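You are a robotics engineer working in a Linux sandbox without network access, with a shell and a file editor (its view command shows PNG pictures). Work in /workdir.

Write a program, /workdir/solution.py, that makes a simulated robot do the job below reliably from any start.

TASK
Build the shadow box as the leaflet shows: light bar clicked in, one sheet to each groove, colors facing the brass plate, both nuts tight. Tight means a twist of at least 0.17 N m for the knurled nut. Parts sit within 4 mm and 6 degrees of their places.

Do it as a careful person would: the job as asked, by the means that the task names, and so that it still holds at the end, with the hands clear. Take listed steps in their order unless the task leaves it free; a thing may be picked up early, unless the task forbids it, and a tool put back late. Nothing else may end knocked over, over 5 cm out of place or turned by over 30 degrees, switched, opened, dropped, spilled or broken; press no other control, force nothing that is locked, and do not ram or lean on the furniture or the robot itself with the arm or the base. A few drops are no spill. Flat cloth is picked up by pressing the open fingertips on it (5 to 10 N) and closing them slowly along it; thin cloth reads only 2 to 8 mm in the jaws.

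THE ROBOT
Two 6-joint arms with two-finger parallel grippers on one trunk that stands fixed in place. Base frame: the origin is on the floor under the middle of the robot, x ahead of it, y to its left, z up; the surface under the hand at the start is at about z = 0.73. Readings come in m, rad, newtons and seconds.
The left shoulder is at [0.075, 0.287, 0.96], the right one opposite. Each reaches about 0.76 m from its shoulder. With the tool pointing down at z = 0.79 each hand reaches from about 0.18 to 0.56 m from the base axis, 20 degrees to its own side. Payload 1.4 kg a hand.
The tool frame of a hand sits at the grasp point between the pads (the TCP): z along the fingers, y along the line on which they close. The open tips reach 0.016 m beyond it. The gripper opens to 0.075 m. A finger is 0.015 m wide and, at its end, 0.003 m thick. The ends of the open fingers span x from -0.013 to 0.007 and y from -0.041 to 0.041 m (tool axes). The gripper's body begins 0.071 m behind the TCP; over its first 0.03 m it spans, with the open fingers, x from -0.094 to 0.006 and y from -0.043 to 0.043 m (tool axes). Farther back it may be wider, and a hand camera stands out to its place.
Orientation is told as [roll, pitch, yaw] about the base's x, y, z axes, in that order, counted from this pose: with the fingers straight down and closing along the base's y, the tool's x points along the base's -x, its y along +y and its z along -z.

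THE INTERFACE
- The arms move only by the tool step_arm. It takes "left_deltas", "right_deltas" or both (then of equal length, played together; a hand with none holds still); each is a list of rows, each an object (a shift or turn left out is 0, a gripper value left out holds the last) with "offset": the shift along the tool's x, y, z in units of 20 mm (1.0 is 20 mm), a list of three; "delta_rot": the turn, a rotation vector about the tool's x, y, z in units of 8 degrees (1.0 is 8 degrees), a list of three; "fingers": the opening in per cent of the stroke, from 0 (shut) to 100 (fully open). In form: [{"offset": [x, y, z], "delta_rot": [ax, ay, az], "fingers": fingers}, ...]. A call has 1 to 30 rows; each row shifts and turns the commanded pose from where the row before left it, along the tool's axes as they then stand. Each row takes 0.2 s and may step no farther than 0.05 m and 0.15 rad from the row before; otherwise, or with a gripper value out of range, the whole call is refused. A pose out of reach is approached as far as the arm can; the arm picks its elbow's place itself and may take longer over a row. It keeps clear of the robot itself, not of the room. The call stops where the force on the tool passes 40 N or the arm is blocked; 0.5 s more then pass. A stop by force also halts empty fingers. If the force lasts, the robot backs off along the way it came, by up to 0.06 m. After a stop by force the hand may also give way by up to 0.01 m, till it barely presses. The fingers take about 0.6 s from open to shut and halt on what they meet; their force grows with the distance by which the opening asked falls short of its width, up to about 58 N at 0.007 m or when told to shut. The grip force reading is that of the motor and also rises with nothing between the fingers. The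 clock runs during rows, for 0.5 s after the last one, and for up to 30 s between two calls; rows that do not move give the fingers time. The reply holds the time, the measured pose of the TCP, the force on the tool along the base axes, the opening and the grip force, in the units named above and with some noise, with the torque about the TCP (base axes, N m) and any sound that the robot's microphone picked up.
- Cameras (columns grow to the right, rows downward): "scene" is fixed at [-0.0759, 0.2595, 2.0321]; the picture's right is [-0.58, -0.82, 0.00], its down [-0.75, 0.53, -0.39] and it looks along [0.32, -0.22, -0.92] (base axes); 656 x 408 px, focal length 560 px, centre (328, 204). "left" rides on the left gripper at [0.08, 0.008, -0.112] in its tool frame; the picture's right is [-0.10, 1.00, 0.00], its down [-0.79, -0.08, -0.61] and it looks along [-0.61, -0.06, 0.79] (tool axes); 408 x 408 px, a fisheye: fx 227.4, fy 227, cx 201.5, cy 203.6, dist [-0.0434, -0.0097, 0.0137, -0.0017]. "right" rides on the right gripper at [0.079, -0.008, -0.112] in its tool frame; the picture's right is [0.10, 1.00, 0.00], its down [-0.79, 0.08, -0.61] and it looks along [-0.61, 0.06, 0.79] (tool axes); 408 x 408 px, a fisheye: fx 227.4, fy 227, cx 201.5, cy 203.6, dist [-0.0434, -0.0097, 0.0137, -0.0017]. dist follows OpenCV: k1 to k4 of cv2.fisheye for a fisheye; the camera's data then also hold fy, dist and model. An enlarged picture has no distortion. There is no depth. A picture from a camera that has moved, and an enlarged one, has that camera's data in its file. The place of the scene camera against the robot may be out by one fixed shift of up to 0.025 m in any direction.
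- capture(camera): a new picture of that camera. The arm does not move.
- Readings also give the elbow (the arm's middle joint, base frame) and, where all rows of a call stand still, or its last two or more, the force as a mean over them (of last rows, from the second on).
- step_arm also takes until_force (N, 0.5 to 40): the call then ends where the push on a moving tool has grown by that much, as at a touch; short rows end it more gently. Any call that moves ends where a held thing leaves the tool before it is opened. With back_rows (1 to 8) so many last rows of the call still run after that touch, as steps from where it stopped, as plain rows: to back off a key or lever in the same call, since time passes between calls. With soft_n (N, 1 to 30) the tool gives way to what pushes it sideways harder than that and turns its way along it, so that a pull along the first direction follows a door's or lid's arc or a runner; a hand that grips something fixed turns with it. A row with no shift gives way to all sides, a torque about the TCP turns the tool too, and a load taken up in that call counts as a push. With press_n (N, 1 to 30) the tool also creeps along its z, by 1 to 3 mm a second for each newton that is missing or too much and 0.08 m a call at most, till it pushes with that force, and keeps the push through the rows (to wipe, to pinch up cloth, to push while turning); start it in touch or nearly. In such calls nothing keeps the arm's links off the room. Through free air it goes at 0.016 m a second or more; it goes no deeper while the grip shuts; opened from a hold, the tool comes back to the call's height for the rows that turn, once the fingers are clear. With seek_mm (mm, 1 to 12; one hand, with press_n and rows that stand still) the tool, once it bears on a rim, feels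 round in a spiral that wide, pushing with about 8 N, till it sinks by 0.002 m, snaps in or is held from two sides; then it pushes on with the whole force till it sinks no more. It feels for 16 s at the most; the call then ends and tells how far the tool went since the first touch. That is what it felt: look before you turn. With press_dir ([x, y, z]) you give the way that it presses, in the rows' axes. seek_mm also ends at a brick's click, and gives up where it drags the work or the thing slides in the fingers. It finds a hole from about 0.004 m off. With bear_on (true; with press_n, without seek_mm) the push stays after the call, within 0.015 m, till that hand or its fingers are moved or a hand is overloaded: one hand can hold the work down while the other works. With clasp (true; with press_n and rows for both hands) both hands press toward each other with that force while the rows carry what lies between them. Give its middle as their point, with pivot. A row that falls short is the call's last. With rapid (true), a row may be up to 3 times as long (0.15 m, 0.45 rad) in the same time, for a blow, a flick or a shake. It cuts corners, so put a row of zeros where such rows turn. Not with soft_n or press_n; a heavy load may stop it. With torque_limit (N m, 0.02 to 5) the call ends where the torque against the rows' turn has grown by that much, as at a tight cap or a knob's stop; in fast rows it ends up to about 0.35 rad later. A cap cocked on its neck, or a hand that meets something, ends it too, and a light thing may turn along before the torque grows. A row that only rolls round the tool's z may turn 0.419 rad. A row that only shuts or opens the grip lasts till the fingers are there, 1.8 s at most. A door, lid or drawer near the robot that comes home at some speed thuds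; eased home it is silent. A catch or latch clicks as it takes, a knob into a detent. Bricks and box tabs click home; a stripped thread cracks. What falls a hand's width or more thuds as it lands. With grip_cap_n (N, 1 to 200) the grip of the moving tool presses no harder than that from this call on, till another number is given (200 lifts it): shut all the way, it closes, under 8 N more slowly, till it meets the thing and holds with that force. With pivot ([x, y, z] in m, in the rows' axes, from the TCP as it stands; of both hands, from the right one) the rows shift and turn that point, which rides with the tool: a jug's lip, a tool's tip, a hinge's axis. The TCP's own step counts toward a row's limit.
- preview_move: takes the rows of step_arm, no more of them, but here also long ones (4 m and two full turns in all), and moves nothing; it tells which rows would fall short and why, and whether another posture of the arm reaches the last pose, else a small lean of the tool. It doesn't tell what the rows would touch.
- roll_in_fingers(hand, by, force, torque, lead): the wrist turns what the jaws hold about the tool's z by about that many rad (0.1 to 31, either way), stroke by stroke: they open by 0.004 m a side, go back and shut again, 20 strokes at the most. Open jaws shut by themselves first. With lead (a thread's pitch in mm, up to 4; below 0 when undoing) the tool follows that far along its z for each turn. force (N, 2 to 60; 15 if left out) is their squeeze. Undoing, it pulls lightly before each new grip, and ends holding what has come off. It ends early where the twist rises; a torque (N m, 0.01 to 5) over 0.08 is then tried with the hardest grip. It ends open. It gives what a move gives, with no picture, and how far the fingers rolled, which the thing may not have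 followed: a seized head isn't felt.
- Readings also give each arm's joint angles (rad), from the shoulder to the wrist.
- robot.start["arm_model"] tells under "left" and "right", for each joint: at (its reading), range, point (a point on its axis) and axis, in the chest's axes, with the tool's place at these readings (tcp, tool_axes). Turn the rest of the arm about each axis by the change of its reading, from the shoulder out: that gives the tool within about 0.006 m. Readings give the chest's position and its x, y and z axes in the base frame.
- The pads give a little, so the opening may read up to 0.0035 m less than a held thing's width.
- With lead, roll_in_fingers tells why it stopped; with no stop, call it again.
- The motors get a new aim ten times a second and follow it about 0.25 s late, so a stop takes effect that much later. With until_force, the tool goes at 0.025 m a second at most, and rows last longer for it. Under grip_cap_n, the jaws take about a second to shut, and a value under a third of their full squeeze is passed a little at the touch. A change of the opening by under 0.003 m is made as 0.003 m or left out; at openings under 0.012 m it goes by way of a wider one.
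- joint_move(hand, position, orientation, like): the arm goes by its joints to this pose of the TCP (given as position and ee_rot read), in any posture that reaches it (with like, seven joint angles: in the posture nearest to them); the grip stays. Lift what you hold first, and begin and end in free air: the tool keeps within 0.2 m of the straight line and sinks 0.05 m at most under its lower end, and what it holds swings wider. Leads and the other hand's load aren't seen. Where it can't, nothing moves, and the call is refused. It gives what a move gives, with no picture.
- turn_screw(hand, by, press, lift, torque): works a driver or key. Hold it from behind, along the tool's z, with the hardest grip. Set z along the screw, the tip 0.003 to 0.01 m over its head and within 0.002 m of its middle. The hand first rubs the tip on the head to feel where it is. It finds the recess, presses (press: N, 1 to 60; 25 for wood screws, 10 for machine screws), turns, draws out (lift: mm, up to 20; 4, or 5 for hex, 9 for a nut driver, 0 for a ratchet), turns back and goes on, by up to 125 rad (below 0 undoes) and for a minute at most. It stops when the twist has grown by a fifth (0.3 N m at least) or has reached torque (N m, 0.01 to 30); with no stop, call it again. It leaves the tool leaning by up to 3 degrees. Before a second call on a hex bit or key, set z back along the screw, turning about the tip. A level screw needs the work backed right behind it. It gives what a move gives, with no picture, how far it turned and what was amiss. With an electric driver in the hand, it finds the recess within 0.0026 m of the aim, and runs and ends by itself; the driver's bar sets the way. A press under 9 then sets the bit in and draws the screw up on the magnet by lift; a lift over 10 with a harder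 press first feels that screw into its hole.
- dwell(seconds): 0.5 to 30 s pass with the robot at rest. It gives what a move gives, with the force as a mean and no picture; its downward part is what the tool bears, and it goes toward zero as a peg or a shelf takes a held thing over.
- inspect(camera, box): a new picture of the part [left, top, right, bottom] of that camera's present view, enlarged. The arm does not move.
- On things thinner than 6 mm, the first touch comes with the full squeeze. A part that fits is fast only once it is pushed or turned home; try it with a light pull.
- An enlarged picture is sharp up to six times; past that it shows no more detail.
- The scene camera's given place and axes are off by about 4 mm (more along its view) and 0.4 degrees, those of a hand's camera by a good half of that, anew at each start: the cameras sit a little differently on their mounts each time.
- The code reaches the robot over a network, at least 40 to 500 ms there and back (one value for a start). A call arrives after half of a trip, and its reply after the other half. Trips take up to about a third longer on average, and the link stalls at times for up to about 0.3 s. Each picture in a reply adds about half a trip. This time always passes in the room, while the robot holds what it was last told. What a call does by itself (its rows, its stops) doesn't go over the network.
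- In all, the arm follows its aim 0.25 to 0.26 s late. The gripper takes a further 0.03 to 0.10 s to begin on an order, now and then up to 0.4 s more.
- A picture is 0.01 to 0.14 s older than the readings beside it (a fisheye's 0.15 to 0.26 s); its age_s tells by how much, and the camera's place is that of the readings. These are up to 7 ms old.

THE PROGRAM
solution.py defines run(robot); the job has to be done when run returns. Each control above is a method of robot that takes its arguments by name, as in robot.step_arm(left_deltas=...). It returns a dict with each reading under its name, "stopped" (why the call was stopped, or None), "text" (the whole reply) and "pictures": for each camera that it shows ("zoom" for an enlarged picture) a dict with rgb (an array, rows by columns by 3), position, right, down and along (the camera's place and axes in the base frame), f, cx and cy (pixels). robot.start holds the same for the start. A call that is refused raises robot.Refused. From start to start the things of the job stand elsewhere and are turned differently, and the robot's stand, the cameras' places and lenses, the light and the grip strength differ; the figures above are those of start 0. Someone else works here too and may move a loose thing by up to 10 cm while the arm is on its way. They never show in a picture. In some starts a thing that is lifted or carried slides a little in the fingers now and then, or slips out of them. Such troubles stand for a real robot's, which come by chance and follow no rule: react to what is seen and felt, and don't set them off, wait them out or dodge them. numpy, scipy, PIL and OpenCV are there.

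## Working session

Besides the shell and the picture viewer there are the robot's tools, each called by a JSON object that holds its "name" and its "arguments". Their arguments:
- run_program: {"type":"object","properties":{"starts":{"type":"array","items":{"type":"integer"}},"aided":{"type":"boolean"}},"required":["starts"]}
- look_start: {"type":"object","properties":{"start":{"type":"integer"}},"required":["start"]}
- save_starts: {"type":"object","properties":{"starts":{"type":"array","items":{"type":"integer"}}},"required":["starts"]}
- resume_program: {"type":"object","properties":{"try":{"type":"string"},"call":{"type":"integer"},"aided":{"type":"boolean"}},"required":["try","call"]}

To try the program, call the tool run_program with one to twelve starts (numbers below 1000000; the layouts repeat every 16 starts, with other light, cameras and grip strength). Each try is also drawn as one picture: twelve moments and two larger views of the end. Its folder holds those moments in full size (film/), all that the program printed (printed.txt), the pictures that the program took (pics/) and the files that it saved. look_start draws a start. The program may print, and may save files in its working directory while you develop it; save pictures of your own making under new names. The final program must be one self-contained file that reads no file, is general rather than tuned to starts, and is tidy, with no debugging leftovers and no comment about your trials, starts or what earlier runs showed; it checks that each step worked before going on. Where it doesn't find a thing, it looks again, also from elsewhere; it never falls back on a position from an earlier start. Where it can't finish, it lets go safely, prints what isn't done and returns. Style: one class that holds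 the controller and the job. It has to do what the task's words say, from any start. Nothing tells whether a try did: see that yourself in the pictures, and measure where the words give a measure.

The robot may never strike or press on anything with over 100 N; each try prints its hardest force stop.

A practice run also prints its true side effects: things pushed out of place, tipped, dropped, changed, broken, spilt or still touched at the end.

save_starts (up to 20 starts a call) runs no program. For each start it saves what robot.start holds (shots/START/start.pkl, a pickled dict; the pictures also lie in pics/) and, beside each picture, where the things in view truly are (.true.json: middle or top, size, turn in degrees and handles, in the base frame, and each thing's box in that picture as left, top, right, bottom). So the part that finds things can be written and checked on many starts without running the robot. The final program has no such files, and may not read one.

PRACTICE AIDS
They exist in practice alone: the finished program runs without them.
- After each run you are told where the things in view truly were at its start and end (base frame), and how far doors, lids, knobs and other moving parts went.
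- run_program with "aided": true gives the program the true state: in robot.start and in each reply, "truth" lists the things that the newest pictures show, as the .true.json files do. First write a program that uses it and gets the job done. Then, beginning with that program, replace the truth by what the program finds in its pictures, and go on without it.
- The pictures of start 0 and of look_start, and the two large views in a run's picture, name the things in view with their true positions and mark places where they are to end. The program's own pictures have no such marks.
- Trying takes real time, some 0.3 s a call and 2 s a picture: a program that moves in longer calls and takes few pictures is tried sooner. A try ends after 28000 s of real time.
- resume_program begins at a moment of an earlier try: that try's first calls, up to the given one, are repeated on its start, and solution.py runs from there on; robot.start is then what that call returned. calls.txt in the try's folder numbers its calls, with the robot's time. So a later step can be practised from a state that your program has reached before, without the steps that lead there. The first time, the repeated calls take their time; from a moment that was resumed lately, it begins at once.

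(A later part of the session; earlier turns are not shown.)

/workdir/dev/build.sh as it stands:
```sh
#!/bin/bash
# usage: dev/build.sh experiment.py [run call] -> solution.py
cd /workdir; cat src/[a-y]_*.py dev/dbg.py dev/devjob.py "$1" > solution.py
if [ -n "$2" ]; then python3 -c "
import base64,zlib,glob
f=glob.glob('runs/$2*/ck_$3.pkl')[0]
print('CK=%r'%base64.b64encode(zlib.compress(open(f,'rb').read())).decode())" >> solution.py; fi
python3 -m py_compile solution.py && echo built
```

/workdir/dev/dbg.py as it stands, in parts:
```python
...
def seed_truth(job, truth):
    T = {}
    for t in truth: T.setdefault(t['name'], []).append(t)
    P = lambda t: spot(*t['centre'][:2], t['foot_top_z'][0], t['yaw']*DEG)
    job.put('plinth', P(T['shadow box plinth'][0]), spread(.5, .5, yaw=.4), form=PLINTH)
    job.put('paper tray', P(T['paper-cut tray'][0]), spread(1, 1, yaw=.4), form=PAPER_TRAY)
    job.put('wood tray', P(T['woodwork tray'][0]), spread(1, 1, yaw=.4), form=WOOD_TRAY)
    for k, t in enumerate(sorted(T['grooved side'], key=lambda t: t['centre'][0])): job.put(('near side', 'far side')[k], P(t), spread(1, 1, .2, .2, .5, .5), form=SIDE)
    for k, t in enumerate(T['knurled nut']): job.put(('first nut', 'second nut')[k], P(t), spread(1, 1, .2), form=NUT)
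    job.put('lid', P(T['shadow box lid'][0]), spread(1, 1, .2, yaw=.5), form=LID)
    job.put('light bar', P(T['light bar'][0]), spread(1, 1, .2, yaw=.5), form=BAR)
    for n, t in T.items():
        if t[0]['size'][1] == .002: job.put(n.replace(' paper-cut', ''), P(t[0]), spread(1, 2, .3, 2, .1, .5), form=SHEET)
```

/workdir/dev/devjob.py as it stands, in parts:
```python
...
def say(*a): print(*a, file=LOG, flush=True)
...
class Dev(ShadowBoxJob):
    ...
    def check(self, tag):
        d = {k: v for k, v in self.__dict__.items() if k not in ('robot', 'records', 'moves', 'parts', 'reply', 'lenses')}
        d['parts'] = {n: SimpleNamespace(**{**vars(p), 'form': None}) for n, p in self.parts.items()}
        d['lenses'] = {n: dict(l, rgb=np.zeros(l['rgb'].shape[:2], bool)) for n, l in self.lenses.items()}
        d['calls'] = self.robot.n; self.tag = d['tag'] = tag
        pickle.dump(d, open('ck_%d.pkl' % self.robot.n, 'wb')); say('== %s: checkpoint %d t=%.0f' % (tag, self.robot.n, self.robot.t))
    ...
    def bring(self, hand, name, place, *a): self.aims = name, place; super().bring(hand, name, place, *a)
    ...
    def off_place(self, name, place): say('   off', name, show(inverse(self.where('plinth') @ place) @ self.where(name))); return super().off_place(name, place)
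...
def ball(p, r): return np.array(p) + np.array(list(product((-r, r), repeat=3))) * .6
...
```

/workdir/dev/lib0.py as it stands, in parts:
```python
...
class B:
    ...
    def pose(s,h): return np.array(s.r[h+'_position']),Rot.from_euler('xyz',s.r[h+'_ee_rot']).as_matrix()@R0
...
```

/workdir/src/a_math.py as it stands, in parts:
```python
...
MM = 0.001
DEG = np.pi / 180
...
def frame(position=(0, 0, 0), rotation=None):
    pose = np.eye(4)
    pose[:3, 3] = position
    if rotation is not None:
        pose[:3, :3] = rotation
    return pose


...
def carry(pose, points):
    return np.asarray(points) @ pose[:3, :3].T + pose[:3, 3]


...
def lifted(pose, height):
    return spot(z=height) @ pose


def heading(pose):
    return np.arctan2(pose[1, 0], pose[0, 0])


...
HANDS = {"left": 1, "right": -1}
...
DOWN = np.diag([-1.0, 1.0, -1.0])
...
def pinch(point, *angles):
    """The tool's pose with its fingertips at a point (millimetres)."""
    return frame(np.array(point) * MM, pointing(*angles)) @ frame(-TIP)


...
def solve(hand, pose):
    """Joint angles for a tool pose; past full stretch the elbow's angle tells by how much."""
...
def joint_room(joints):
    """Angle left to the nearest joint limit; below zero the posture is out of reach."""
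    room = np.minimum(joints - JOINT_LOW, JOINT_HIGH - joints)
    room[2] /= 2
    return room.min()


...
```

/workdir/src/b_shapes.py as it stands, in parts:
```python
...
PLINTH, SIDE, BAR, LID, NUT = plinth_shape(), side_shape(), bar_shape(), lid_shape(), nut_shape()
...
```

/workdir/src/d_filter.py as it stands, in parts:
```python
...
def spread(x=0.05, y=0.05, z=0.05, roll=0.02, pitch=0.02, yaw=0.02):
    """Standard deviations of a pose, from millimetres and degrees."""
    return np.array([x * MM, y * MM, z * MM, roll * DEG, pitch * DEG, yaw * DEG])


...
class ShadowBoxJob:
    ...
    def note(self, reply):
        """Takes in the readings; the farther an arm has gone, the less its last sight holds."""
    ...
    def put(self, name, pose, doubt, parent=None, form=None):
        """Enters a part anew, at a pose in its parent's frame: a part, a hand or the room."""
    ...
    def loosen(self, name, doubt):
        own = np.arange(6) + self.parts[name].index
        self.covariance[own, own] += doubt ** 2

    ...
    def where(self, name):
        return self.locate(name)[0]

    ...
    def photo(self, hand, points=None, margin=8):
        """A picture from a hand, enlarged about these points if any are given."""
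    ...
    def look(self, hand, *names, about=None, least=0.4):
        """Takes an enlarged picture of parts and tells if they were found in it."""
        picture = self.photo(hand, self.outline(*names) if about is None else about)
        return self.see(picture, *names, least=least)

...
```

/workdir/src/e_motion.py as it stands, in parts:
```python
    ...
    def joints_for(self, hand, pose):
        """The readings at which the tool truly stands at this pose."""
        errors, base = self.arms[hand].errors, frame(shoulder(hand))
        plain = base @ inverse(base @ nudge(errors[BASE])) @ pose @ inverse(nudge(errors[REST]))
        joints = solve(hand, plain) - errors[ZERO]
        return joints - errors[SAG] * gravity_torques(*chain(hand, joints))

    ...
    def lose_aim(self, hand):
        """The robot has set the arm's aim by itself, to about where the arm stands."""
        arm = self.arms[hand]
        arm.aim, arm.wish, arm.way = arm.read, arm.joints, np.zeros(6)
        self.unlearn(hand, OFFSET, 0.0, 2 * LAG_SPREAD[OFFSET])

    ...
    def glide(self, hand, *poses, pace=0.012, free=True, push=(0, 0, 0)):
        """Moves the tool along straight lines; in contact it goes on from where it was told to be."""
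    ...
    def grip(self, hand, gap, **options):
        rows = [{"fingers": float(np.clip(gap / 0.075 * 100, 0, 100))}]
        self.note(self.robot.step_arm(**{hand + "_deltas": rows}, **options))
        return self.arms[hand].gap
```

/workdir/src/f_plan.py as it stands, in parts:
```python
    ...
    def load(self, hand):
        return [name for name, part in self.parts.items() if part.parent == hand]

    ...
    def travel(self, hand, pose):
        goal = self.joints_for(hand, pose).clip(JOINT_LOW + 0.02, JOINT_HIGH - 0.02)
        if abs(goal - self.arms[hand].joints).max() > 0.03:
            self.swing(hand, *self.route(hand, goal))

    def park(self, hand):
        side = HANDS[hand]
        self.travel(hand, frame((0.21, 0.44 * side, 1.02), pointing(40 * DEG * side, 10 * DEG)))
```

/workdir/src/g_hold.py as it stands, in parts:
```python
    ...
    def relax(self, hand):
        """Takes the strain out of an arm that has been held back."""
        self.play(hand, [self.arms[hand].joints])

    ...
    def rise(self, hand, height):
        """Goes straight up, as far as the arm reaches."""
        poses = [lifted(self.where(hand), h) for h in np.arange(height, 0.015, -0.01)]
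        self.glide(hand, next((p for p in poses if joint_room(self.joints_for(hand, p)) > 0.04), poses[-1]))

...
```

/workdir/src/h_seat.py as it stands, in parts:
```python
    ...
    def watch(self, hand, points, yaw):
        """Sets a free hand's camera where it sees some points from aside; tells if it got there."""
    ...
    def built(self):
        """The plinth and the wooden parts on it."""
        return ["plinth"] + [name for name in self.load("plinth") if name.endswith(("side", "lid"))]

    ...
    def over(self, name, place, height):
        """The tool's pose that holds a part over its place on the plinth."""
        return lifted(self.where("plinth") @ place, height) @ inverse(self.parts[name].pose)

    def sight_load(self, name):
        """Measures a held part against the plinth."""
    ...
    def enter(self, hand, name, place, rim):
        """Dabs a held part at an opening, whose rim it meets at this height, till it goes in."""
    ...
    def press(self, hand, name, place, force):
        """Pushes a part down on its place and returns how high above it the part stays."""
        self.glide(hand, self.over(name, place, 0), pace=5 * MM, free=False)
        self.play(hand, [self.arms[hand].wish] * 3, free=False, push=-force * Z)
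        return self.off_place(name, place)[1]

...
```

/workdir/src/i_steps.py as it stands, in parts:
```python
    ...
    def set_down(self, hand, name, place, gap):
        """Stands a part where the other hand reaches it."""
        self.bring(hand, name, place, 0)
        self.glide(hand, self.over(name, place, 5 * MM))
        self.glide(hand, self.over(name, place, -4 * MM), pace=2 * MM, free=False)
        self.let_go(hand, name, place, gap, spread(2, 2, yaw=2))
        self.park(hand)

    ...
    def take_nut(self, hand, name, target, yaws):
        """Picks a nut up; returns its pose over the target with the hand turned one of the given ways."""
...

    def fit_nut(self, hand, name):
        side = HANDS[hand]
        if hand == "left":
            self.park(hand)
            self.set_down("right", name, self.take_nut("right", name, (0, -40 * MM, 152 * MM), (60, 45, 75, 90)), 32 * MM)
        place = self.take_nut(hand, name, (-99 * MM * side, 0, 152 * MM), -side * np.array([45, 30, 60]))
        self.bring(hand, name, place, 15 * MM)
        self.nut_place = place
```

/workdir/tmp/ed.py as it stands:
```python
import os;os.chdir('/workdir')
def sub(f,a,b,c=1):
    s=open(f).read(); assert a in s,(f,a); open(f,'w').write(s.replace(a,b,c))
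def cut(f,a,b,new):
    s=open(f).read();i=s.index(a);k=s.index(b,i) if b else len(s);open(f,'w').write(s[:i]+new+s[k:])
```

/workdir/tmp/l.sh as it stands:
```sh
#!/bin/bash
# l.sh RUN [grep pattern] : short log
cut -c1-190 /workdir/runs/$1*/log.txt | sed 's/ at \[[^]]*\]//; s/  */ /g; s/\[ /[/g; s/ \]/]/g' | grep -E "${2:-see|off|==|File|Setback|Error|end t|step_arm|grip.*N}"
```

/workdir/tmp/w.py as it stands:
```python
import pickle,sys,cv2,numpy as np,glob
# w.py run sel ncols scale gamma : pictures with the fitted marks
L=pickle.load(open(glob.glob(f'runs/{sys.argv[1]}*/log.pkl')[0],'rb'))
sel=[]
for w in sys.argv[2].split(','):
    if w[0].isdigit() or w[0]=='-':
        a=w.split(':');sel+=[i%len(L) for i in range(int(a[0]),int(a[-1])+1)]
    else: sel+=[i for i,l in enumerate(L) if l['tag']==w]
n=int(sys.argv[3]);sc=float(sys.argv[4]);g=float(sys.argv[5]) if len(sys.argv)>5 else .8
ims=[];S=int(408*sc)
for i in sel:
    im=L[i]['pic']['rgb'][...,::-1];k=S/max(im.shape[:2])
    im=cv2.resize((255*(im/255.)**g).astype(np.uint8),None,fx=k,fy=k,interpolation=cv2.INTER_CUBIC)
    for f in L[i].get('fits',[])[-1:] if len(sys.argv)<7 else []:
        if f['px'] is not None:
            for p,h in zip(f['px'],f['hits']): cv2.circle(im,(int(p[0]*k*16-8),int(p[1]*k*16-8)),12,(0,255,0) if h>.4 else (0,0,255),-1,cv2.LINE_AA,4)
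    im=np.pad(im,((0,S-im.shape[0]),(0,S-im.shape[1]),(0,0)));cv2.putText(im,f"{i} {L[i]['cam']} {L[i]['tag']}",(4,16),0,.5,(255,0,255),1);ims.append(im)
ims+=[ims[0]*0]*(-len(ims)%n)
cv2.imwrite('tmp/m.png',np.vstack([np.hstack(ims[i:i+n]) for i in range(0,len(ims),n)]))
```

View /workdir/runs/021_start14/film.png

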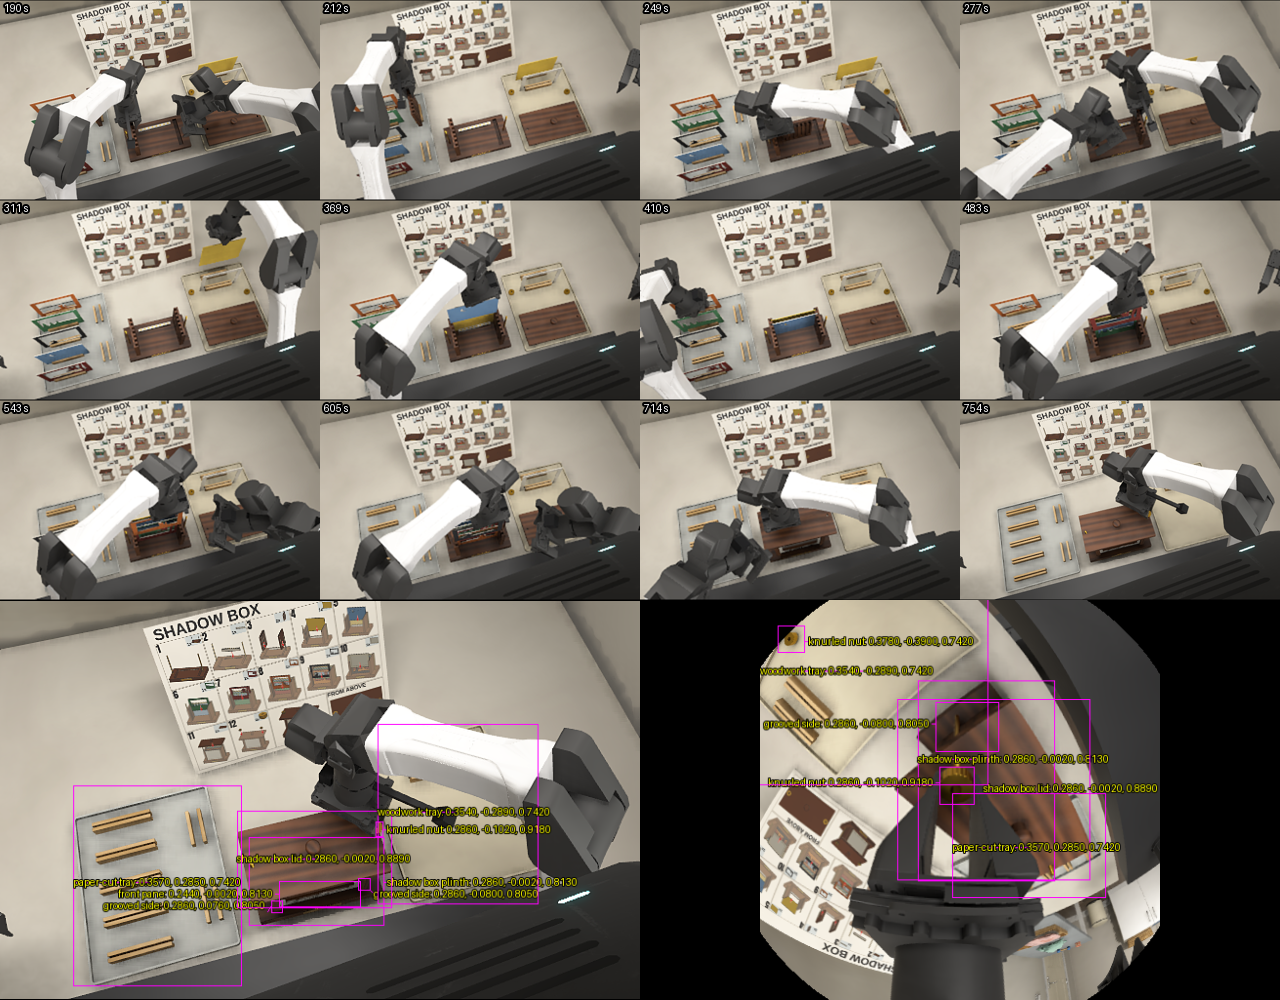

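```bash
cd /workdir; grep -A3 "#320" runs/021*/log.txt | cut -c1-420 | head -3; cat > dev/e15.py <<'E'
def body(j):
    h,n='right','first nut';pl=j.nut_place
    j.glide(h,j.over(n,pl,20*MM));j.sight_load(n);j.glide(h,j.over(n,pl,18*MM));j.off_place(n,pl)
    j.watch('left',carry(j.where('plinth'),np.array([[.099,0,.16],[.099,0,.167]])),-60*DEG);j.cameras=['right','left']
    def close(): 
        for c in j.cameras: j.photo(c,ball(carry(j.where('plinth'),[.099,0,.165]),.03))
    j.sight_load(n);close()
    j.glide(h,j.over(n,pl,9*MM),pace=2*MM,free=False);j.off_place(n,pl);close();j.check('on')
    for by in (6.28,6.28):
        r=j.robot.roll_in_fingers(hand=h,by=by,lead=1.0,force=20);j.note(r);j.off_place(n,pl);say(j.arms[h].gap,j.arms[h].joints,r[h+'_force'],r[h+'_torque'],r['t'])
        close()
E
dev/build.sh dev/e15.py 021 373
```

```text
   #320 step_arm: left hand out of reach, approached as far as the arm can: row 28 (row 28: the arm would meet the robot's body; short by 0.004 m and 0.0 rad)
 move#320 left rows 28 at [0.17 0.15 0.99] lag [-0.1  0.7  4.3  0.3  0.1  0.1] F [1.4 1.  0.3]
 see[50] right q0.72 n473 s1.8 front pane [ 0.4 -0.3 -0. ] [-0.14 -0.02  0.07]; plinth [1.5 1.8 0.6] [ 0.08  0.04 -0.15] 0.78/129 0.74/32 0.64/178 0.76/134
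built
```

{"name": "resume_program", "arguments": {"try": "021_start14", "call": 373, "aided": true}}

```text
start 14: the program ran to its end; ended at 875 s after 18 calls; force stops 0; side effects: none; picture: runs/022_start14/film.png
truly, at the start (base frame, m): shadow box plinth middle [0.379, -0.006, 0.813], turned 175.0 degrees; grooved side middle [0.284, 0.189, 0.801], turned -89.0 degrees; grooved side middle [0.434, 0.192, 0.801], turned -89.0 degrees; rabbit paper-cut middle [0.359, 0.323, 0.791], turned -89.0 degrees; cat paper-cut middle [0.483, 0.326, 0.791], turned -89.0 degrees; squirrel paper-cut middle [0.235, 0.32, 0.791], turned -89.0 degrees; fir paper-cut middle [0.421, 0.324, 0.791], turned -89.0 degrees; moon paper-cut middle [0.296, 0.322, 0.791], turned -89.0 degrees; front pane middle [0.433, -0.289, 0.791], turned -90.0 degrees; back board middle [0.483, -0.289, 0.791], turned -90.0 degrees; shadow box lid middle [0.271, -0.289, 0.753], turned -90.0 degrees; light bar middle [0.378, -0.289, 0.744], turned -90.0 degrees; knurled nut middle [0.43, -0.178, 0.742], turned 145.0 degrees; knurled nut middle [0.378, -0.39, 0.742], turned 90.0 degrees; woodwork tray middle [0.354, -0.289, 0.742], turned -90.0 degrees; paper-cut tray middle [0.357, 0.285, 0.742], turned -89.0 degrees
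truly, at the end (base frame, m): shadow box plinth middle [0.286, -0.002, 0.813], turned -90.0 degrees; grooved side middle [0.286, 0.076, 0.805], turned -90.0 degrees; grooved side middle [0.285, -0.08, 0.805], turned 90.0 degrees; front pane middle [0.243, -0.002, 0.813], turned -90.0 degrees; back board middle [0.328, -0.002, 0.813], turned -90.0 degrees; shadow box lid middle [0.286, -0.002, 0.889], turned -90.0 degrees; light bar middle [0.321, -0.002, 0.762], turned -90.0 degrees; knurled nut middle [0.285, -0.101, 0.894], turned 127.0 degrees; knurled nut middle [0.378, -0.39, 0.742], turned 90.0 degrees; woodwork tray middle [0.354, -0.289, 0.742], turned -90.0 degrees; shadow box leaflet middle [0.662, -0.029, 0.863], turned -86.0 degrees; paper-cut tray middle [0.357, 0.285, 0.742], turned -89.0 degrees
```

```bash
cd /workdir; tmp/l.sh 022 . | grep -v "^ see" | cut -c1-420; grep roll_in runs/022*/log.txt | cut -c1-600;  python3 tmp/w.py 022 3:10 4 .9
```

```text
 move#374 right rows 5 lag [-0.2 -0.3 1.4 0.1 -0.1 -0.3] F [1.5 1. 0.4]
 rel [-0.2 0.4 21.3] [-0.03 0.07 -0.4]
 move#376 right rows 4 lag [0.4 -0.2 0.3 -0. -0.2 -0.3] F [-0.6 -0.2 0.3]
 off first nut [-0.4 -0.3 18.3] [-0.16 0.08 -0.28]
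 grip left 75.0 -> 74.9 (0 N)
 move#378 left rows 24 lag [1.6 -0. -0.9 0.2 0.1 0.4] F [1.7 -0.3 1.9]
 rel [-0. -0.1 18.3] [-0.07 0.07 -0.29]
 rel [0. -0. 17.9] [-0.32 -0.01 -0.27]
 move#383 right rows 5 lag [1.1 -0.3 0.2 0.1 -0.2 0.] F [0.1 0.5 0.9]
 off first nut [-0.8 -0.9 9.2] [-0.2 0.01 0.02]
== on: checkpoint 385 t=768
 #386 roll_in_fingers: fingers rolled: 6.283 | strokes: 5
 off first nut [1.6 -1.9 3.9] [0.18 0.38 4.31]
0.0749 [0.75 0.3 1.77 1.04 1.54 -0.15] [-0.9, -0.4, -1.3] [0.02, -0.03, -0.04] 830.8
 #389 roll_in_fingers: fingers rolled: 6.283 | strokes: 4
 off first nut [0.3 0.2 1.8] [0.55 0.67 6.83]
0.0547 [0.76 0.3 1.78 1.04 1.54 -0.19] [-0.7, -1.2, -1.3] [-0.03, -0.07, 0.0] 873.8
end t=874
   #386 roll_in_fingers: fingers rolled: 6.283 | strokes: 5
   #389 roll_in_fingers: fingers rolled: 6.283 | strokes: 4
```

View /workdir/tmp/m.png

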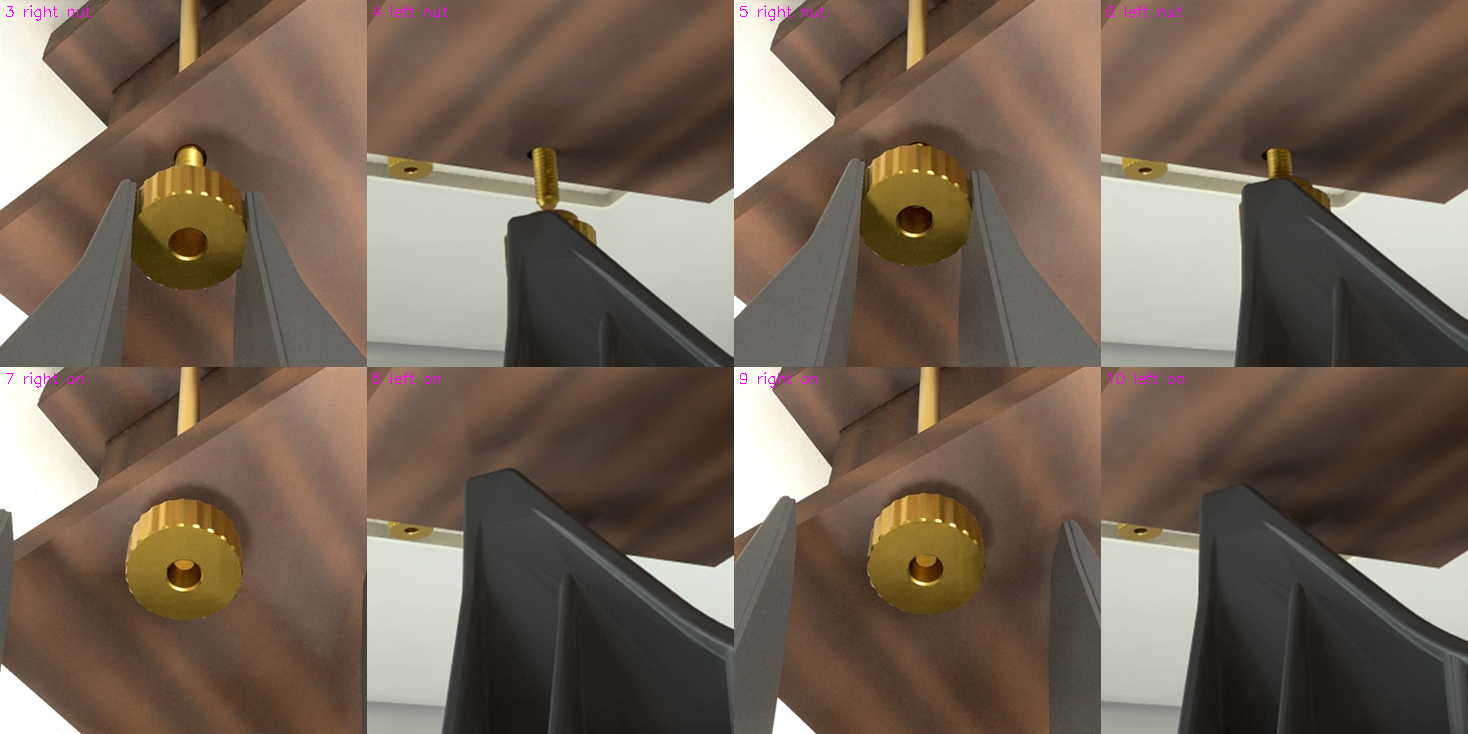

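```bash
cd /workdir; cat > dev/e15.py <<'E'
def body(j):
    h,n='right','first nut';pl=j.nut_place;t0=time.time()
    def tr():
        j.photo('right',ball(carry(j.where('plinth'),[.099,0,.165]),.03))
        say('   truth',[t for t in j.robot.truth if 'nut' in t['name'] or 'plinth' in t['name']],time.time()-t0)
    j.glide(h,j.over(n,pl,1*MM),pace=2*MM,free=False);j.off_place(n,pl);tr()
    j.relax(h);j.off_place(n,pl)
    for by in (6.28,12.5,31,3,3):
        r=j.robot.roll_in_fingers(hand=h,by=by,lead=1.0,force=20,torque=.3);j.note(r);j.off_place(n,pl);say(j.arms[h].gap,j.arms[h].joints,r[h+'_force'],r[h+'_torque'],r['t'],r['stopped'],[k for k in r if 'left' not in k and 'right' not in k])
        tr()
    j.note(j.robot.step_arm(right_deltas=[{}]*2));j.off_place(n,pl)
    j.lose_aim(h);j.rise(h,.03);j.rise(h,.03)
E
dev/build.sh dev/e15.py 022 385
```

```text
built
```

{"name": "resume_program", "arguments": {"try": "022_start14", "call": 385, "aided": true}}

```text
start 14: the program ran to its end; ended at 1062 s after 16 calls; force stops 0; side effects: none; picture: runs/023_start14/film.png
truly, at the start (base frame, m): shadow box plinth middle [0.379, -0.006, 0.813], turned 175.0 degrees; grooved side middle [0.284, 0.189, 0.801], turned -89.0 degrees; grooved side middle [0.434, 0.192, 0.801], turned -89.0 degrees; rabbit paper-cut middle [0.359, 0.323, 0.791], turned -89.0 degrees; cat paper-cut middle [0.483, 0.326, 0.791], turned -89.0 degrees; squirrel paper-cut middle [0.235, 0.32, 0.791], turned -89.0 degrees; fir paper-cut middle [0.421, 0.324, 0.791], turned -89.0 degrees; moon paper-cut middle [0.296, 0.322, 0.791], turned -89.0 degrees; front pane middle [0.433, -0.289, 0.791], turned -90.0 degrees; back board middle [0.483, -0.289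, 0.791], turned -90.0 degrees; shadow box lid middle [0.271, -0.289, 0.753], turned -90.0 degrees; light bar middle [0.378, -0.289, 0.744], turned -90.0 degrees; knurled nut middle [0.43, -0.178, 0.742], turned 145.0 degrees; knurled nut middle [0.378, -0.39, 0.742], turned 90.0 degrees; woodwork tray middle [0.354, -0.289, 0.742], turned -90.0 degrees; paper-cut tray middle [0.357, 0.285, 0.742], turned -89.0 degrees
truly, at the end (base frame, m): shadow box plinth middle [0.282, -0.003, 0.813], turned -92.0 degrees; grooved side middle [0.285, 0.075, 0.805], turned -92.0 degrees; grooved side middle [0.279, -0.081, 0.805], turned 88.0 degrees; front pane middle [0.24, -0.002, 0.813], turned -92.0 degrees; shadow box lid middle [0.283, -0.004, 0.893], turned -92.0 degrees; knurled nut middle [0.278, -0.102, 0.89], turned 51.0 degrees; knurled nut middle [0.378, -0.39, 0.742], turned 90.0 degrees; woodwork tray middle [0.354, -0.289, 0.742], turned -90.0 degrees; paper-cut tray middle [0.357, 0.285, 0.742], turned -89.0 degrees; shadow box leaflet middle [0.662, -0.029, 0.863], turned -86.0 degrees
```

```bash
cd /workdir; cat runs/023*/log.txt | sed -E "s/'size': \[[^]]*\], //g; s/'box': \[[^]]*\]//g; s/'name': //g;s/'foot_top_z'/z/g;s/'centre': //g" | cut -c1-330
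```

```text
 move#386 right rows 4 at [ 0.29 -0.1   0.91] lag [ 0.7 -0.1  5.1  0.2 -0.2  0. ] F [1.4 1.2 6.7]
   off first nut [-0.3 -0.6  6.1] [-0.27 -0.14  0.02]
   truth [{'shadow box plinth', [0.286, -0.002, 0.813], 'yaw': -90.0, 'tilt': 0, z: [0.73, 0.897]}, {'knurled nut', [0.286, -0.101, 0.896], 'yaw': 117.0, 'tilt': 0, z: [0.889, 0.903]}, {'knurled nut', [0.378, -0.39, 0.742], 'yaw': 90.0, 'tilt': 0, z: [0.735, 0.749]}] 4.547213315963745
 move#388 right rows 1 at [ 0.29 -0.1   0.91] lag [ 0.3 -0.6  0.5  0.1  0.1 -0.2] F [ 0.3  0.7 -0.3]
   off first nut [-0.9 -0.6  6.6] [-0.23 -0.25 -0.15]
   #389 roll_in_fingers: fingers rolled: 6.283 | strokes: 4
   off first nut [1.3 0.6 2.8] [-0.49  0.25  2.83]
0.0749 [ 0.75  0.28  1.8   1.02  1.54 -0.12] [-0.9, -1.2, 0.1] [0.04, 0.01, 0.03] 818.8 None ['stopped', 'text', 't', 'chest position', 'chest axes', 'fingers rolled', 'strokes', 'truth', 'pictures']
   truth [{'shadow box plinth', [0.285, -0.002, 0.813], 'yaw': -91.0, 'tilt': 0, z: [0.73, 0.897]}, {'knurled nut', [0.283, -0.101, 0.895], 'yaw': 124.0, 'tilt': 0, z: [0.888, 0.902]}, {'knurled nut', [0.378, -0.39, 0.742], 'yaw': 90.0, 'tilt': 0, z: [0.735, 0.749]}] 52.330506801605225
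   #391 roll_in_fingers: fingers rolled: 12.497 | strokes: 6
   off first nut [1.4 5.  0.6] [-0.79  0.52  9.7 ]
0.0346 [ 0.77  0.26  1.83  1.    1.55 -0.22] [-1.5, -0.2, -0.5] [0.0, -0.03, 0.03] 876.7 None ['stopped', 'text', 't', 'chest position', 'chest axes', 'fingers rolled', 'strokes', 'truth', 'pictures']
   truth [{'shadow box plinth', [0.283, -0.003, 0.813], 'yaw': -92.0, 'tilt': 0, z: [0.73, 0.897]}, {'knurled nut', [0.28, -0.102, 0.893], 'yaw': 132.0, 'tilt': 0, z: [0.886, 0.9]}, {'knurled nut', [0.378, -0.39, 0.742], 'yaw': 90.0, 'tilt': 0, z: [0.735, 0.749]}] 111.17765688896179
   #393 roll_in_fingers: fingers rolled: 14.556 | strokes: 7
   off first nut [ 3.5  9.4 -1.7] [  1.41  -1.19 -98.15]
0.055 [0.59 0.11 2.03 0.97 1.52 1.47] [0.4, 0.4, 0.6] [0.03, 0.04, 0.02] 949.6 None ['stopped', 'text', 't', 'chest position', 'chest axes', 'fingers rolled', 'strokes', 'truth', 'pictures']
   truth [{'shadow box plinth', [0.282, -0.004, 0.813], 'yaw': -93.0, 'tilt': 0, z: [0.73, 0.897]}, {'knurled nut', [0.277, -0.103, 0.891], 'yaw': 21.0, 'tilt': 0, z: [0.884, 0.898]}, {'knurled nut', [0.378, -0.39, 0.742], 'yaw': 90.0, 'tilt': 0, z: [0.735, 0.749]}] 196.9094753265381
   #395 roll_in_fingers: fingers rolled: 3.002 | strokes: 3
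   off first nut [ 2.   6.4 -1.4] [  0.13  -0.6  -86.83]
0.0742 [0.6  0.15 1.98 0.98 1.54 1.29] [-0.1, -0.3, 1.6] [-0.05, -0.01, 0.04] 1006.8 None ['stopped', 'text', 't', 'chest position', 'chest axes', 'fingers rolled', 'strokes', 'truth', 'pictures']
   truth [{'shadow box plinth', [0.282, -0.003, 0.813], 'yaw': -93.0, 'tilt': 0, z: [0.73, 0.897]}, {'knurled nut', [0.277, -0.102, 0.89], 'yaw': -145.0, 'tilt': 0, z: [0.883, 0.897]}, {'knurled nut', [0.378, -0.39, 0.742], 'yaw': 90.0, 'tilt': 0, z: [0.735, 0.749]}] 257.1655104160309
   #397 roll_in_fingers: fingers rolled: 3.002 | strokes: 3
   off first nut [ 2.5  5.8 -1.8] [  1.16  -0.58 -76.19]
0.0746 [0.6  0.19 1.94 0.99 1.53 1.1 ] [1.1, 0.4, 0.6] [-0.05, -0.01, 0.05] 1055.4 None ['stopped', 'text', 't', 'chest position', 'chest axes', 'fingers rolled', 'strokes', 'truth', 'pictures']
   truth [{'shadow box plinth', [0.282, -0.003, 0.813], 'yaw': -92.0, 'tilt': 0, z: [0.73, 0.897]}, {'knurled nut', [0.278, -0.102, 0.89], 'yaw': 51.0, 'tilt': 0, z: [0.883, 0.897]}, {'knurled nut', [0.378, -0.39, 0.742], 'yaw': 90.0, 'tilt': 0, z: [0.735, 0.749]}] 314.8389310836792
   off first nut [ 2.5  5.8 -1.8] [  1.16  -0.58 -76.19]
 move#400 right rows 7 at [ 0.28 -0.1   0.93] lag [-1.  -0.8 -1.5  0.   0.   0. ] F [-1.   0.6 -1.1]
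 move#401 right rows 7 at [ 0.28 -0.1   0.96] lag [-0.2 -0.5 -0.6 -0.1  0.1  0. ] F [-0.6 -0.7 -1.3]
end t=1062
```

```bash
cd /workdir; ls runs/023*/film | head -20; python3 - <<'E'
import pickle
L=pickle.load(open('runs/023_start14/log.pkl','rb'))
for l in L: print([(t['centre'],t['tilt'],t['foot_top_z']) for t in l['truth'] if 'lid' in t['name']])
E
python3 tmp/w.py 023 0:5 6 .6 .8 x
```

```text
00_753s.png
01_819s.png
02_819s.png
03_877s.png
04_877s.png
05_950s.png
06_950s.png
07_1007s.png
08_1007s.png
09_1062s.png
10_1062s.png
11_1062s.png
[([0.286, -0.002, 0.889], 0, [0.871, 0.907])]
[([0.285, -0.003, 0.889], 0, [0.871, 0.907])]
[([0.283, -0.004, 0.889], 0, [0.871, 0.907])]
[([0.282, -0.004, 0.889], 0, [0.871, 0.907])]
[([0.282, -0.003, 0.889], 0, [0.871, 0.907])]
[([0.283, -0.004, 0.891], 2, [0.87, 0.912])]
```

View /workdir/tmp/m.png

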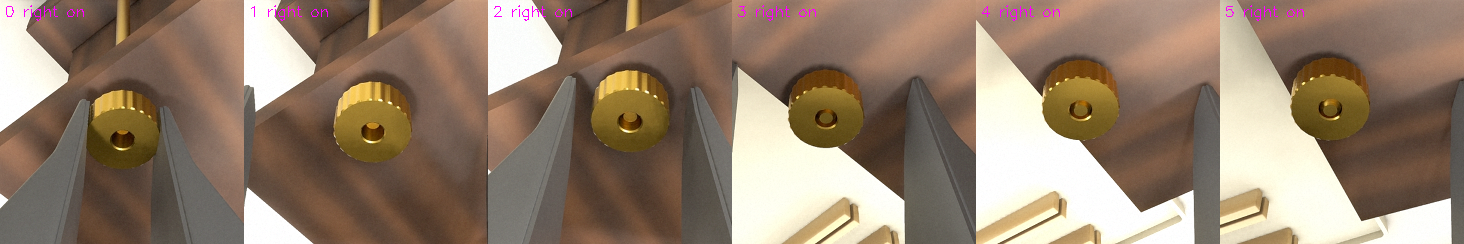

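```bash
cd /workdir; python3 - <<'E'
exec(open('/workdir/tmp/ed.py').read())
cut('src/i_steps.py','    def fit_nut(',None,'''    def start_nut(self, hand, name):
        """Slips a nut over a rod, down to where the thread begins."""
        side = HANDS[hand]
        if hand == "left":
            self.park(hand)
            self.set_down("right", name, self.take_nut("right", name, (0, -40 * MM, 152 * MM), (60, 45, 75, 90)), 32 * MM)
        place = self.take_nut(hand, name, (-99 * MM * side, 0, 152 * MM), -side * np.array([45, 30, 60]))
        self.bring(hand, name, place, 15 * MM)
        self.enter(hand, name, place, 15 * MM)
        self.press(hand, name, place, 0)
        self.relax(hand)
        self.put(name, lifted(place, 6 * MM), spread(0.3, 0.3, 1), "plinth")
        self.grip(hand, 32 * MM)

    def round_nut(self, name, yaw):
        return frame(self.where(name)[:3, 3]) @ pinch((0, 0, 4), yaw)

    def sweep(self, hand, name):
        """The hand's turns, clockwise, for the longest stroke that it can make on a nut."""
        yaws = np.arange(90, -91, -7.5) * DEG - HANDS[hand] * 45 * DEG
        fine = [joint_room(self.joints_for(hand, self.round_nut(name, yaw))) > 0.06 for yaw in yaws]
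        runs = np.split(yaws, np.flatnonzero(np.diff(fine)) + 1)[not fine[0]::2]
        return max(runs, key=len)

    def nut_gap(self, hand, name):
        self.loosen("plinth", spread(1.5, 1.5, yaw=1))
        self.loosen(name, spread(0.05, 0.05, 0.4))
        self.look(hand, name, *self.built(), about=carry(self.where(name), 5 * NUT.corners))
        return self.parts[name].pose[2, 3] - self.parts["lid"].pose[2, 3] - 12 * MM

    def stroke(self, hand, name, yaws):
        now = heading(self.where(hand) @ frame(rotation=DOWN))
        back = np.linspace(now, yaws[0], int(abs(yaws[0] - now) / 0.13) + 2)[1:]
        self.glide(hand, *[self.round_nut(name, yaw) for yaw in back], pace=0.05)
        gap = self.nut_gap(hand, name)
        self.glide(hand, self.round_nut(name, yaws[0]))
        self.grip(hand, 0)
        self.glide(hand, *[self.round_nut(name, yaw) for yaw in yaws], pace=0.05, free=False)
        self.relax(hand)
        self.grip(hand, 32 * MM)
        self.parts[name].pose = lifted(self.parts[name].pose, (yaws[-1] - yaws[0]) / (2 * np.pi) * MM)
        return gap
''')
open('dev/e15.py','w').write('''def body(j):
    h,n='right','first nut';pl=j.nut_place;t0=time.time()
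    def tr(): return [(t['name'][-4:],t['centre'],t['yaw'],t['tilt']) for t in j.robot.truth if any(k in t['name'] for k in('nut','plinth','lid'))]
    j.press(h,n,pl,0);j.relax(h);j.put(n,lifted(pl,6*MM),spread(.3,.3,1),'plinth');j.grip(h,.032);j.aims=None
    for h,n in(('right','first nut'),('left','second nut')):
        if h=='left': j.start_nut(h,n);j.aims=None
        y=j.sweep(h,n);say('SWEEP',y[0]/DEG,y[-1]/DEG)
        for k in range(20):
            g=j.stroke(h,n,y);say('GAP %.2f'%(g/MM),tr(),int(time.time()-t0))
            if g<1.3*MM:break
        say('GAP %.2f'%(j.nut_gap(h,n)/MM),tr())
        if h=='right': j.rise(h,.04)
        j.check(n)
''')
E
dev/build.sh dev/e15.py 022 385
```

```text
built
```

{"name": "resume_program", "arguments": {"try": "022_start14", "call": 385, "aided": true}}

```text
start 14: the program ran to its end; ended at 1211 s after 185 calls; force stops 0; side effects: none; picture: runs/024_start14/film.png
truly, at the start (base frame, m): shadow box plinth middle [0.379, -0.006, 0.813], turned 175.0 degrees; grooved side middle [0.284, 0.189, 0.801], turned -89.0 degrees; grooved side middle [0.434, 0.192, 0.801], turned -89.0 degrees; rabbit paper-cut middle [0.359, 0.323, 0.791], turned -89.0 degrees; cat paper-cut middle [0.483, 0.326, 0.791], turned -89.0 degrees; squirrel paper-cut middle [0.235, 0.32, 0.791], turned -89.0 degrees; fir paper-cut middle [0.421, 0.324, 0.791], turned -89.0 degrees; moon paper-cut middle [0.296, 0.322, 0.791], turned -89.0 degrees; front pane middle [0.433, -0.289, 0.791], turned -90.0 degrees; back board middle [0.483, -0.289, 0.791], turned -90.0 degrees; shadow box lid middle [0.271, -0.289, 0.753], turned -90.0 degrees; light bar middle [0.378, -0.289, 0.744], turned -90.0 degrees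; knurled nut middle [0.43, -0.178, 0.742], turned 145.0 degrees; knurled nut middle [0.378, -0.39, 0.742], turned 90.0 degrees; woodwork tray middle [0.354, -0.289, 0.742], turned -90.0 degrees; paper-cut tray middle [0.357, 0.285, 0.742], turned -89.0 degrees
truly, at the end (base frame, m): shadow box plinth middle [0.286, -0.003, 0.813], turned -91.0 degrees; grooved side middle [0.288, 0.075, 0.805], turned -91.0 degrees; grooved side middle [0.285, -0.081, 0.805], turned 89.0 degrees; rabbit paper-cut middle [0.259, -0.003, 0.813], turned -91.0 degrees; cat paper-cut middle [0.273, -0.002, 0.813], turned -91.0 degrees; squirrel paper-cut middle [0.286, -0.003, 0.813], turned -91.0 degrees; front pane middle [0.244, -0.002, 0.813], turned -91.0 degrees; shadow box lid middle [0.286, -0.003, 0.89], turned -91.0 degrees; knurled nut middle [0.285, -0.102, 0.89], turned 123.0 degrees; knurled nut middle [0.288, 0.096, 0.892], turned -120.0 degrees; paper-cut tray middle [0.357, 0.285, 0.742], turned -89.0 degrees; woodwork tray middle [0.354, -0.289, 0.742], turned -90.0 degrees; shadow box leaflet middle [0.662, -0.029, 0.863], turned -86.0 degrees
```

```bash
cd /workdir; tmp/l.sh 024 "GAP|SWEEP|==|Setback|Error|step_arm|off|FAIL" | sed "s/[(),']//g"; tmp/l.sh 024 . | sed -n 12,24p
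```

```text
 off first nut [-0.3 -0.4 6.2] [-0.17 -0.1 0.02]
SWEEP 135.0 -45.0
GAP 6.25 [inth [0.286 -0.002 0.813] -90.0 0  lid [0.286 -0.002 0.889] -90.0 0  nut [0.286 -0.101 0.895] -62.0 0  nut [0.378 -0.39 0.742] 90.0 0] 26
GAP 5.86 [inth [0.286 -0.002 0.813] -90.0 0  lid [0.286 -0.003 0.889] -91.0 0  nut [0.285 -0.101 0.895] 119.0 0  nut [0.378 -0.39 0.742] 90.0 0] 47
GAP 5.32 [inth [0.286 -0.002 0.813] -91.0 0  lid [0.285 -0.003 0.889] -91.0 0  nut [0.285 -0.101 0.894] -60.0 0  nut [0.378 -0.39 0.742] 90.0 0] 66
GAP 4.85 [inth [0.286 -0.003 0.813] -91.0 0  lid [0.285 -0.003 0.889] -91.0 0  nut [0.284 -0.102 0.894] 121.0 0  nut [0.378 -0.39 0.742] 90.0 0] 89
GAP 4.30 [inth [0.286 -0.003 0.813] -91.0 0  lid [0.286 -0.003 0.889] -91.0 0  nut [0.285 -0.102 0.893] -59.0 0  nut [0.378 -0.39 0.742] 90.0 0] 110
GAP 3.76 [inth [0.286 -0.003 0.813] -91.0 0  lid [0.286 -0.003 0.889] -91.0 0  nut [0.285 -0.102 0.893] 121.0 0  nut [0.378 -0.39 0.742] 90.0 0] 131
GAP 3.54 [inth [0.286 -0.003 0.813] -91.0 0  lid [0.286 -0.003 0.889] -91.0 0  nut [0.285 -0.102 0.892] -59.0 0  nut [0.378 -0.39 0.742] 90.0 0] 150
GAP 2.93 [inth [0.286 -0.003 0.813] -91.0 0  lid [0.285 -0.004 0.889] -91.0 0  nut [0.284 -0.102 0.892] 121.0 0  nut [0.378 -0.39 0.742] 90.0 0] 168
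GAP 2.69 [inth [0.286 -0.003 0.813] -91.0 0  lid [0.285 -0.004 0.889] -91.0 0  nut [0.285 -0.102 0.891] -58.0 0  nut [0.378 -0.39 0.742] 90.0 0] 186
GAP 2.05 [inth [0.286 -0.003 0.813] -91.0 0  lid [0.285 -0.004 0.889] -91.0 0  nut [0.284 -0.102 0.891] 122.0 0  nut [0.378 -0.39 0.742] 90.0 0] 205
GAP 1.45 [inth [0.286 -0.003 0.813] -91.0 0  lid [0.285 -0.004 0.889] -91.0 0  nut [0.284 -0.102 0.89] -58.0 0  nut [0.378 -0.39 0.742] 90.0 0] 223
GAP 0.84 [inth [0.286 -0.004 0.813] -91.0 0  lid [0.285 -0.004 0.89] -91.0 1  nut [0.284 -0.103 0.89] 123.0 0  nut [0.378 -0.39 0.742] 90.0 0] 243
GAP -0.08 [inth [0.286 -0.004 0.813] -91.0 0  lid [0.285 -0.004 0.89] -91.0 1  nut [0.284 -0.103 0.89] 123.0 0  nut [0.378 -0.39 0.742] 90.0 0]
== first nut: checkpoint 475 t=990
 off second nut [-0.5 0.1 18.5] [-0.01 -0.04 0.17]
 off second nut [-0.3 0. 9.7] [-0.06 -0.03 0.29]
 off second nut [-0.2 -0.4 4.] [-0.17 -0.03 0.3]
SWEEP 45.0 -135.0
GAP 4.57 [inth [0.286 -0.004 0.813] -91.0 0  lid [0.286 -0.004 0.89] -91.0 1  nut [0.284 -0.103 0.89] 123.0 0  nut [0.287 0.095 0.895] 48.0 0] 320
GAP 3.99 [inth [0.286 -0.003 0.813] -91.0 0  lid [0.286 -0.004 0.89] -91.0 1  nut [0.284 -0.102 0.89] 123.0 0  nut [0.287 0.095 0.895] -130.0 0] 337
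GAP 3.44 [inth [0.286 -0.003 0.813] -91.0 0  lid [0.286 -0.004 0.89] -91.0 1  nut [0.284 -0.102 0.89] 123.0 0  nut [0.288 0.096 0.894] 52.0 0] 353
GAP 2.96 [inth [0.286 -0.003 0.813] -91.0 0  lid [0.286 -0.004 0.89] -91.0 1  nut [0.284 -0.102 0.89] 123.0 0  nut [0.288 0.096 0.894] -126.0 0] 371
GAP 2.49 [inth [0.286 -0.003 0.813] -91.0 0  lid [0.286 -0.004 0.89] -91.0 1  nut [0.284 -0.102 0.89] 123.0 0  nut [0.288 0.096 0.893] 57.0 0] 389
GAP 1.96 [inth [0.286 -0.003 0.813] -91.0 0  lid [0.286 -0.004 0.89] -91.0 1  nut [0.284 -0.102 0.89] 123.0 0  nut [0.288 0.096 0.893] -122.0 0] 407
GAP 1.45 [inth [0.286 -0.003 0.813] -91.0 0  lid [0.286 -0.004 0.89] -91.0 1  nut [0.285 -0.102 0.89] 123.0 0  nut [0.288 0.096 0.892] 59.0 0] 425
GAP 0.87 [inth [0.286 -0.003 0.813] -91.0 0  lid [0.286 -0.003 0.89] -91.0 1  nut [0.285 -0.102 0.89] 123.0 0  nut [0.288 0.096 0.892] -120.0 0] 444
GAP -0.00 [inth [0.286 -0.003 0.813] -91.0 0  lid [0.286 -0.003 0.89] -91.0 1  nut [0.285 -0.102 0.89] 123.0 0  nut [0.288 0.096 0.892] -120.0 0]
== second nut: checkpoint 570 t=1210
 move#395 right rows 1 lag [-0.2 0.2 -0.1 -0. 0. 0.1] F [0.3 0.4 0.4]
 grip right 32.0 -> 32.3 (0 N)
GAP 6.25 [('inth', [0.286, -0.002, 0.813], -90.0, 0), (' lid', [0.286, -0.002, 0.889], -90.0, 0), (' nut', [0.286, -0.101, 0.895], -62.0, 0), (' nut', [0.378, -0.39, 0.742], 90.0, 0)] 26
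 move#397 right rows 29 lag [0.1 0.9 -0.8 0.3 0. 0.1] F [0.5 1.4 -1.]
 see[1] right q0.70 n414 s0.7 first nut [0.1 0.3 0.4] [-0.04 -0.02 0.05]; plinth [-0. -0.3 0.4] [0.03 0.04 0.05] 0.80/51 0.78/182 0.00/0 0.20/3 0.61/178
 move#399 right rows 3 lag [-0.6 -1.8 0.2 -0.4 0.2 -0.1] F [0. 0.3 -0.3]
 grip right 0.0 -> 21.4 (54 N)
 move#401 right rows 25 lag [-0.9 -0.3 -0.1 -0.1 -0.3 0.3] F [0.3 0.9 -0.3]
 move#402 right rows 1 lag [-0.2 0.3 -0.2 -0.1 0.1 0.2] F [0.8 1.4 -0.2]
 grip right 32.0 -> 32.3 (0 N)
GAP 5.86 [('inth', [0.286, -0.002, 0.813], -90.0, 0), (' lid', [0.286, -0.003, 0.889], -91.0, 0), (' nut', [0.285, -0.101, 0.895], 119.0, 0), (' nut', [0.378, -0.39, 0.742], 90.0, 0)] 47
 move#404 right rows 29 lag [-0.1 0.3 -0.3 0.1 0.1 0.1] F [0.1 0.9 -0.5]
 see[2] right q0.72 n410 s0.6 first nut [-0.2 0.7 0.] [0.01 -0.08 -0.24]; plinth [0.3 -0.2 0.2] [-0.04 0.07 -0.24] 0.84/51 0.77/181 0.00/0 0.47/1 0.62/177
```

```bash
cd /workdir; cat > dev/e15.py <<'E'
def body(j):
    def tr(): return [(t['name'][-4:],t['centre'],t['yaw'],t['tilt']) for t in j.robot.truth if any(k in t['name'] for k in('nut','lid'))]
    def slow(h,n,lim,step):
        y=j.sweep(h,n)
        for s in range(6):
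            now = heading(j.where(h) @ frame(rotation=DOWN))
            j.glide(h,*[j.round_nut(n,a) for a in np.linspace(now,y[0],int(abs(y[0]-now)/.13)+2)[1:]],pace=.05)
            say('GAP',j.nut_gap(h,n)/MM,tr());j.glide(h,j.round_nut(n,y[0]));j.grip(h,0);done=False
            for a in np.arange(y[0],y[-1],-step*DEG)[1:]:
                j.glide(h,j.round_nut(n,a),pace=.02,free=False);arm=j.arms[h];m=j.reply[h+'_torque']
                say('T %.0f yaw %.1f torque %s F %s lag6 %.0f'%(a/DEG,heading(j.where(h)@frame(rotation=DOWN))/DEG,m,arm.force,(solve(h,arm.aim)-arm.joints)[5]*1e3))
                if m[2]>lim or 'heard' in j.reply['text']: done=True;break
            j.relax(h);j.grip(h,.032)
            if done:break
        say('GAP',j.nut_gap(h,n)/MM,tr())
    slow('left','second nut',.25,10);j.rise(h:='left',.04);j.park(h);j.check('one')
    h,n='right','first nut';j.travel(h,lifted(j.round_nut(n,j.sweep(h,n)[0]),.025));j.nut_gap(h,n);j.glide(h,j.round_nut(n,j.sweep(h,n)[0]))
    slow(h,n,1.0,4)
E
dev/build.sh dev/e15.py 024 570
```

```text
built
```

{"name": "resume_program", "arguments": {"try": "024_start14", "call": 570, "aided": true}}

```text
start 14: the program ran to its end; ended at 1597 s after 268 calls; force stops 0; side effects: none; picture: runs/025_start14/film.png
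truly, at the start (base frame, m): shadow box plinth middle [0.379, -0.006, 0.813], turned 175.0 degrees; grooved side middle [0.284, 0.189, 0.801], turned -89.0 degrees; grooved side middle [0.434, 0.192, 0.801], turned -89.0 degrees; rabbit paper-cut middle [0.359, 0.323, 0.791], turned -89.0 degrees; cat paper-cut middle [0.483, 0.326, 0.791], turned -89.0 degrees; squirrel paper-cut middle [0.235, 0.32, 0.791], turned -89.0 degrees; fir paper-cut middle [0.421, 0.324, 0.791], turned -89.0 degrees; moon paper-cut middle [0.296, 0.322, 0.791], turned -89.0 degrees; front pane middle [0.433, -0.289, 0.791], turned -90.0 degrees; back board middle [0.483, -0.289, 0.791], turned -90.0 degrees; shadow box lid middle [0.271, -0.289, 0.753], turned -90.0 degrees; light bar middle [0.378, -0.289, 0.744], turned -90.0 degrees; knurled nut middle [0.43, -0.178, 0.742], turned 145.0 degrees; knurled nut middle [0.378, -0.39, 0.742], turned 90.0 degrees; woodwork tray middle [0.354, -0.289, 0.742], turned -90.0 degrees; paper-cut tray middle [0.357, 0.285, 0.742], turned -89.0 degrees
truly, at the end (base frame, m): shadow box plinth middle [0.283, 0.002, 0.813], turned -97.0 degrees; grooved side middle [0.291, 0.08, 0.805], turned -97.0 degrees; grooved side middle [0.273, -0.075, 0.805], turned 83.0 degrees; rabbit paper-cut middle [0.254, 0.005, 0.813], turned -96.0 degrees; cat paper-cut middle [0.268, 0.004, 0.813], turned -96.0 degrees; squirrel paper-cut middle [0.282, 0.002, 0.813], turned -97.0 degrees; front pane middle [0.241, 0.006, 0.813], turned -97.0 degrees; shadow box lid middle [0.282, 0.002, 0.889], turned -97.0 degrees; knurled nut middle [0.271, -0.096, 0.89], turned 95.0 degrees; knurled nut middle [0.294, 0.101, 0.89], turned 139.0 degrees; woodwork tray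 middle [0.354, -0.289, 0.742], turned -90.0 degrees; paper-cut tray middle [0.357, 0.285, 0.742], turned -89.0 degrees; shadow box leaflet middle [0.662, -0.029, 0.863], turned -86.0 degrees
<run_path>.Setback: the right arm was stopped: stopped in row 2 (right hand): the held thing left the tool; the commanded pose is now the measured one
```

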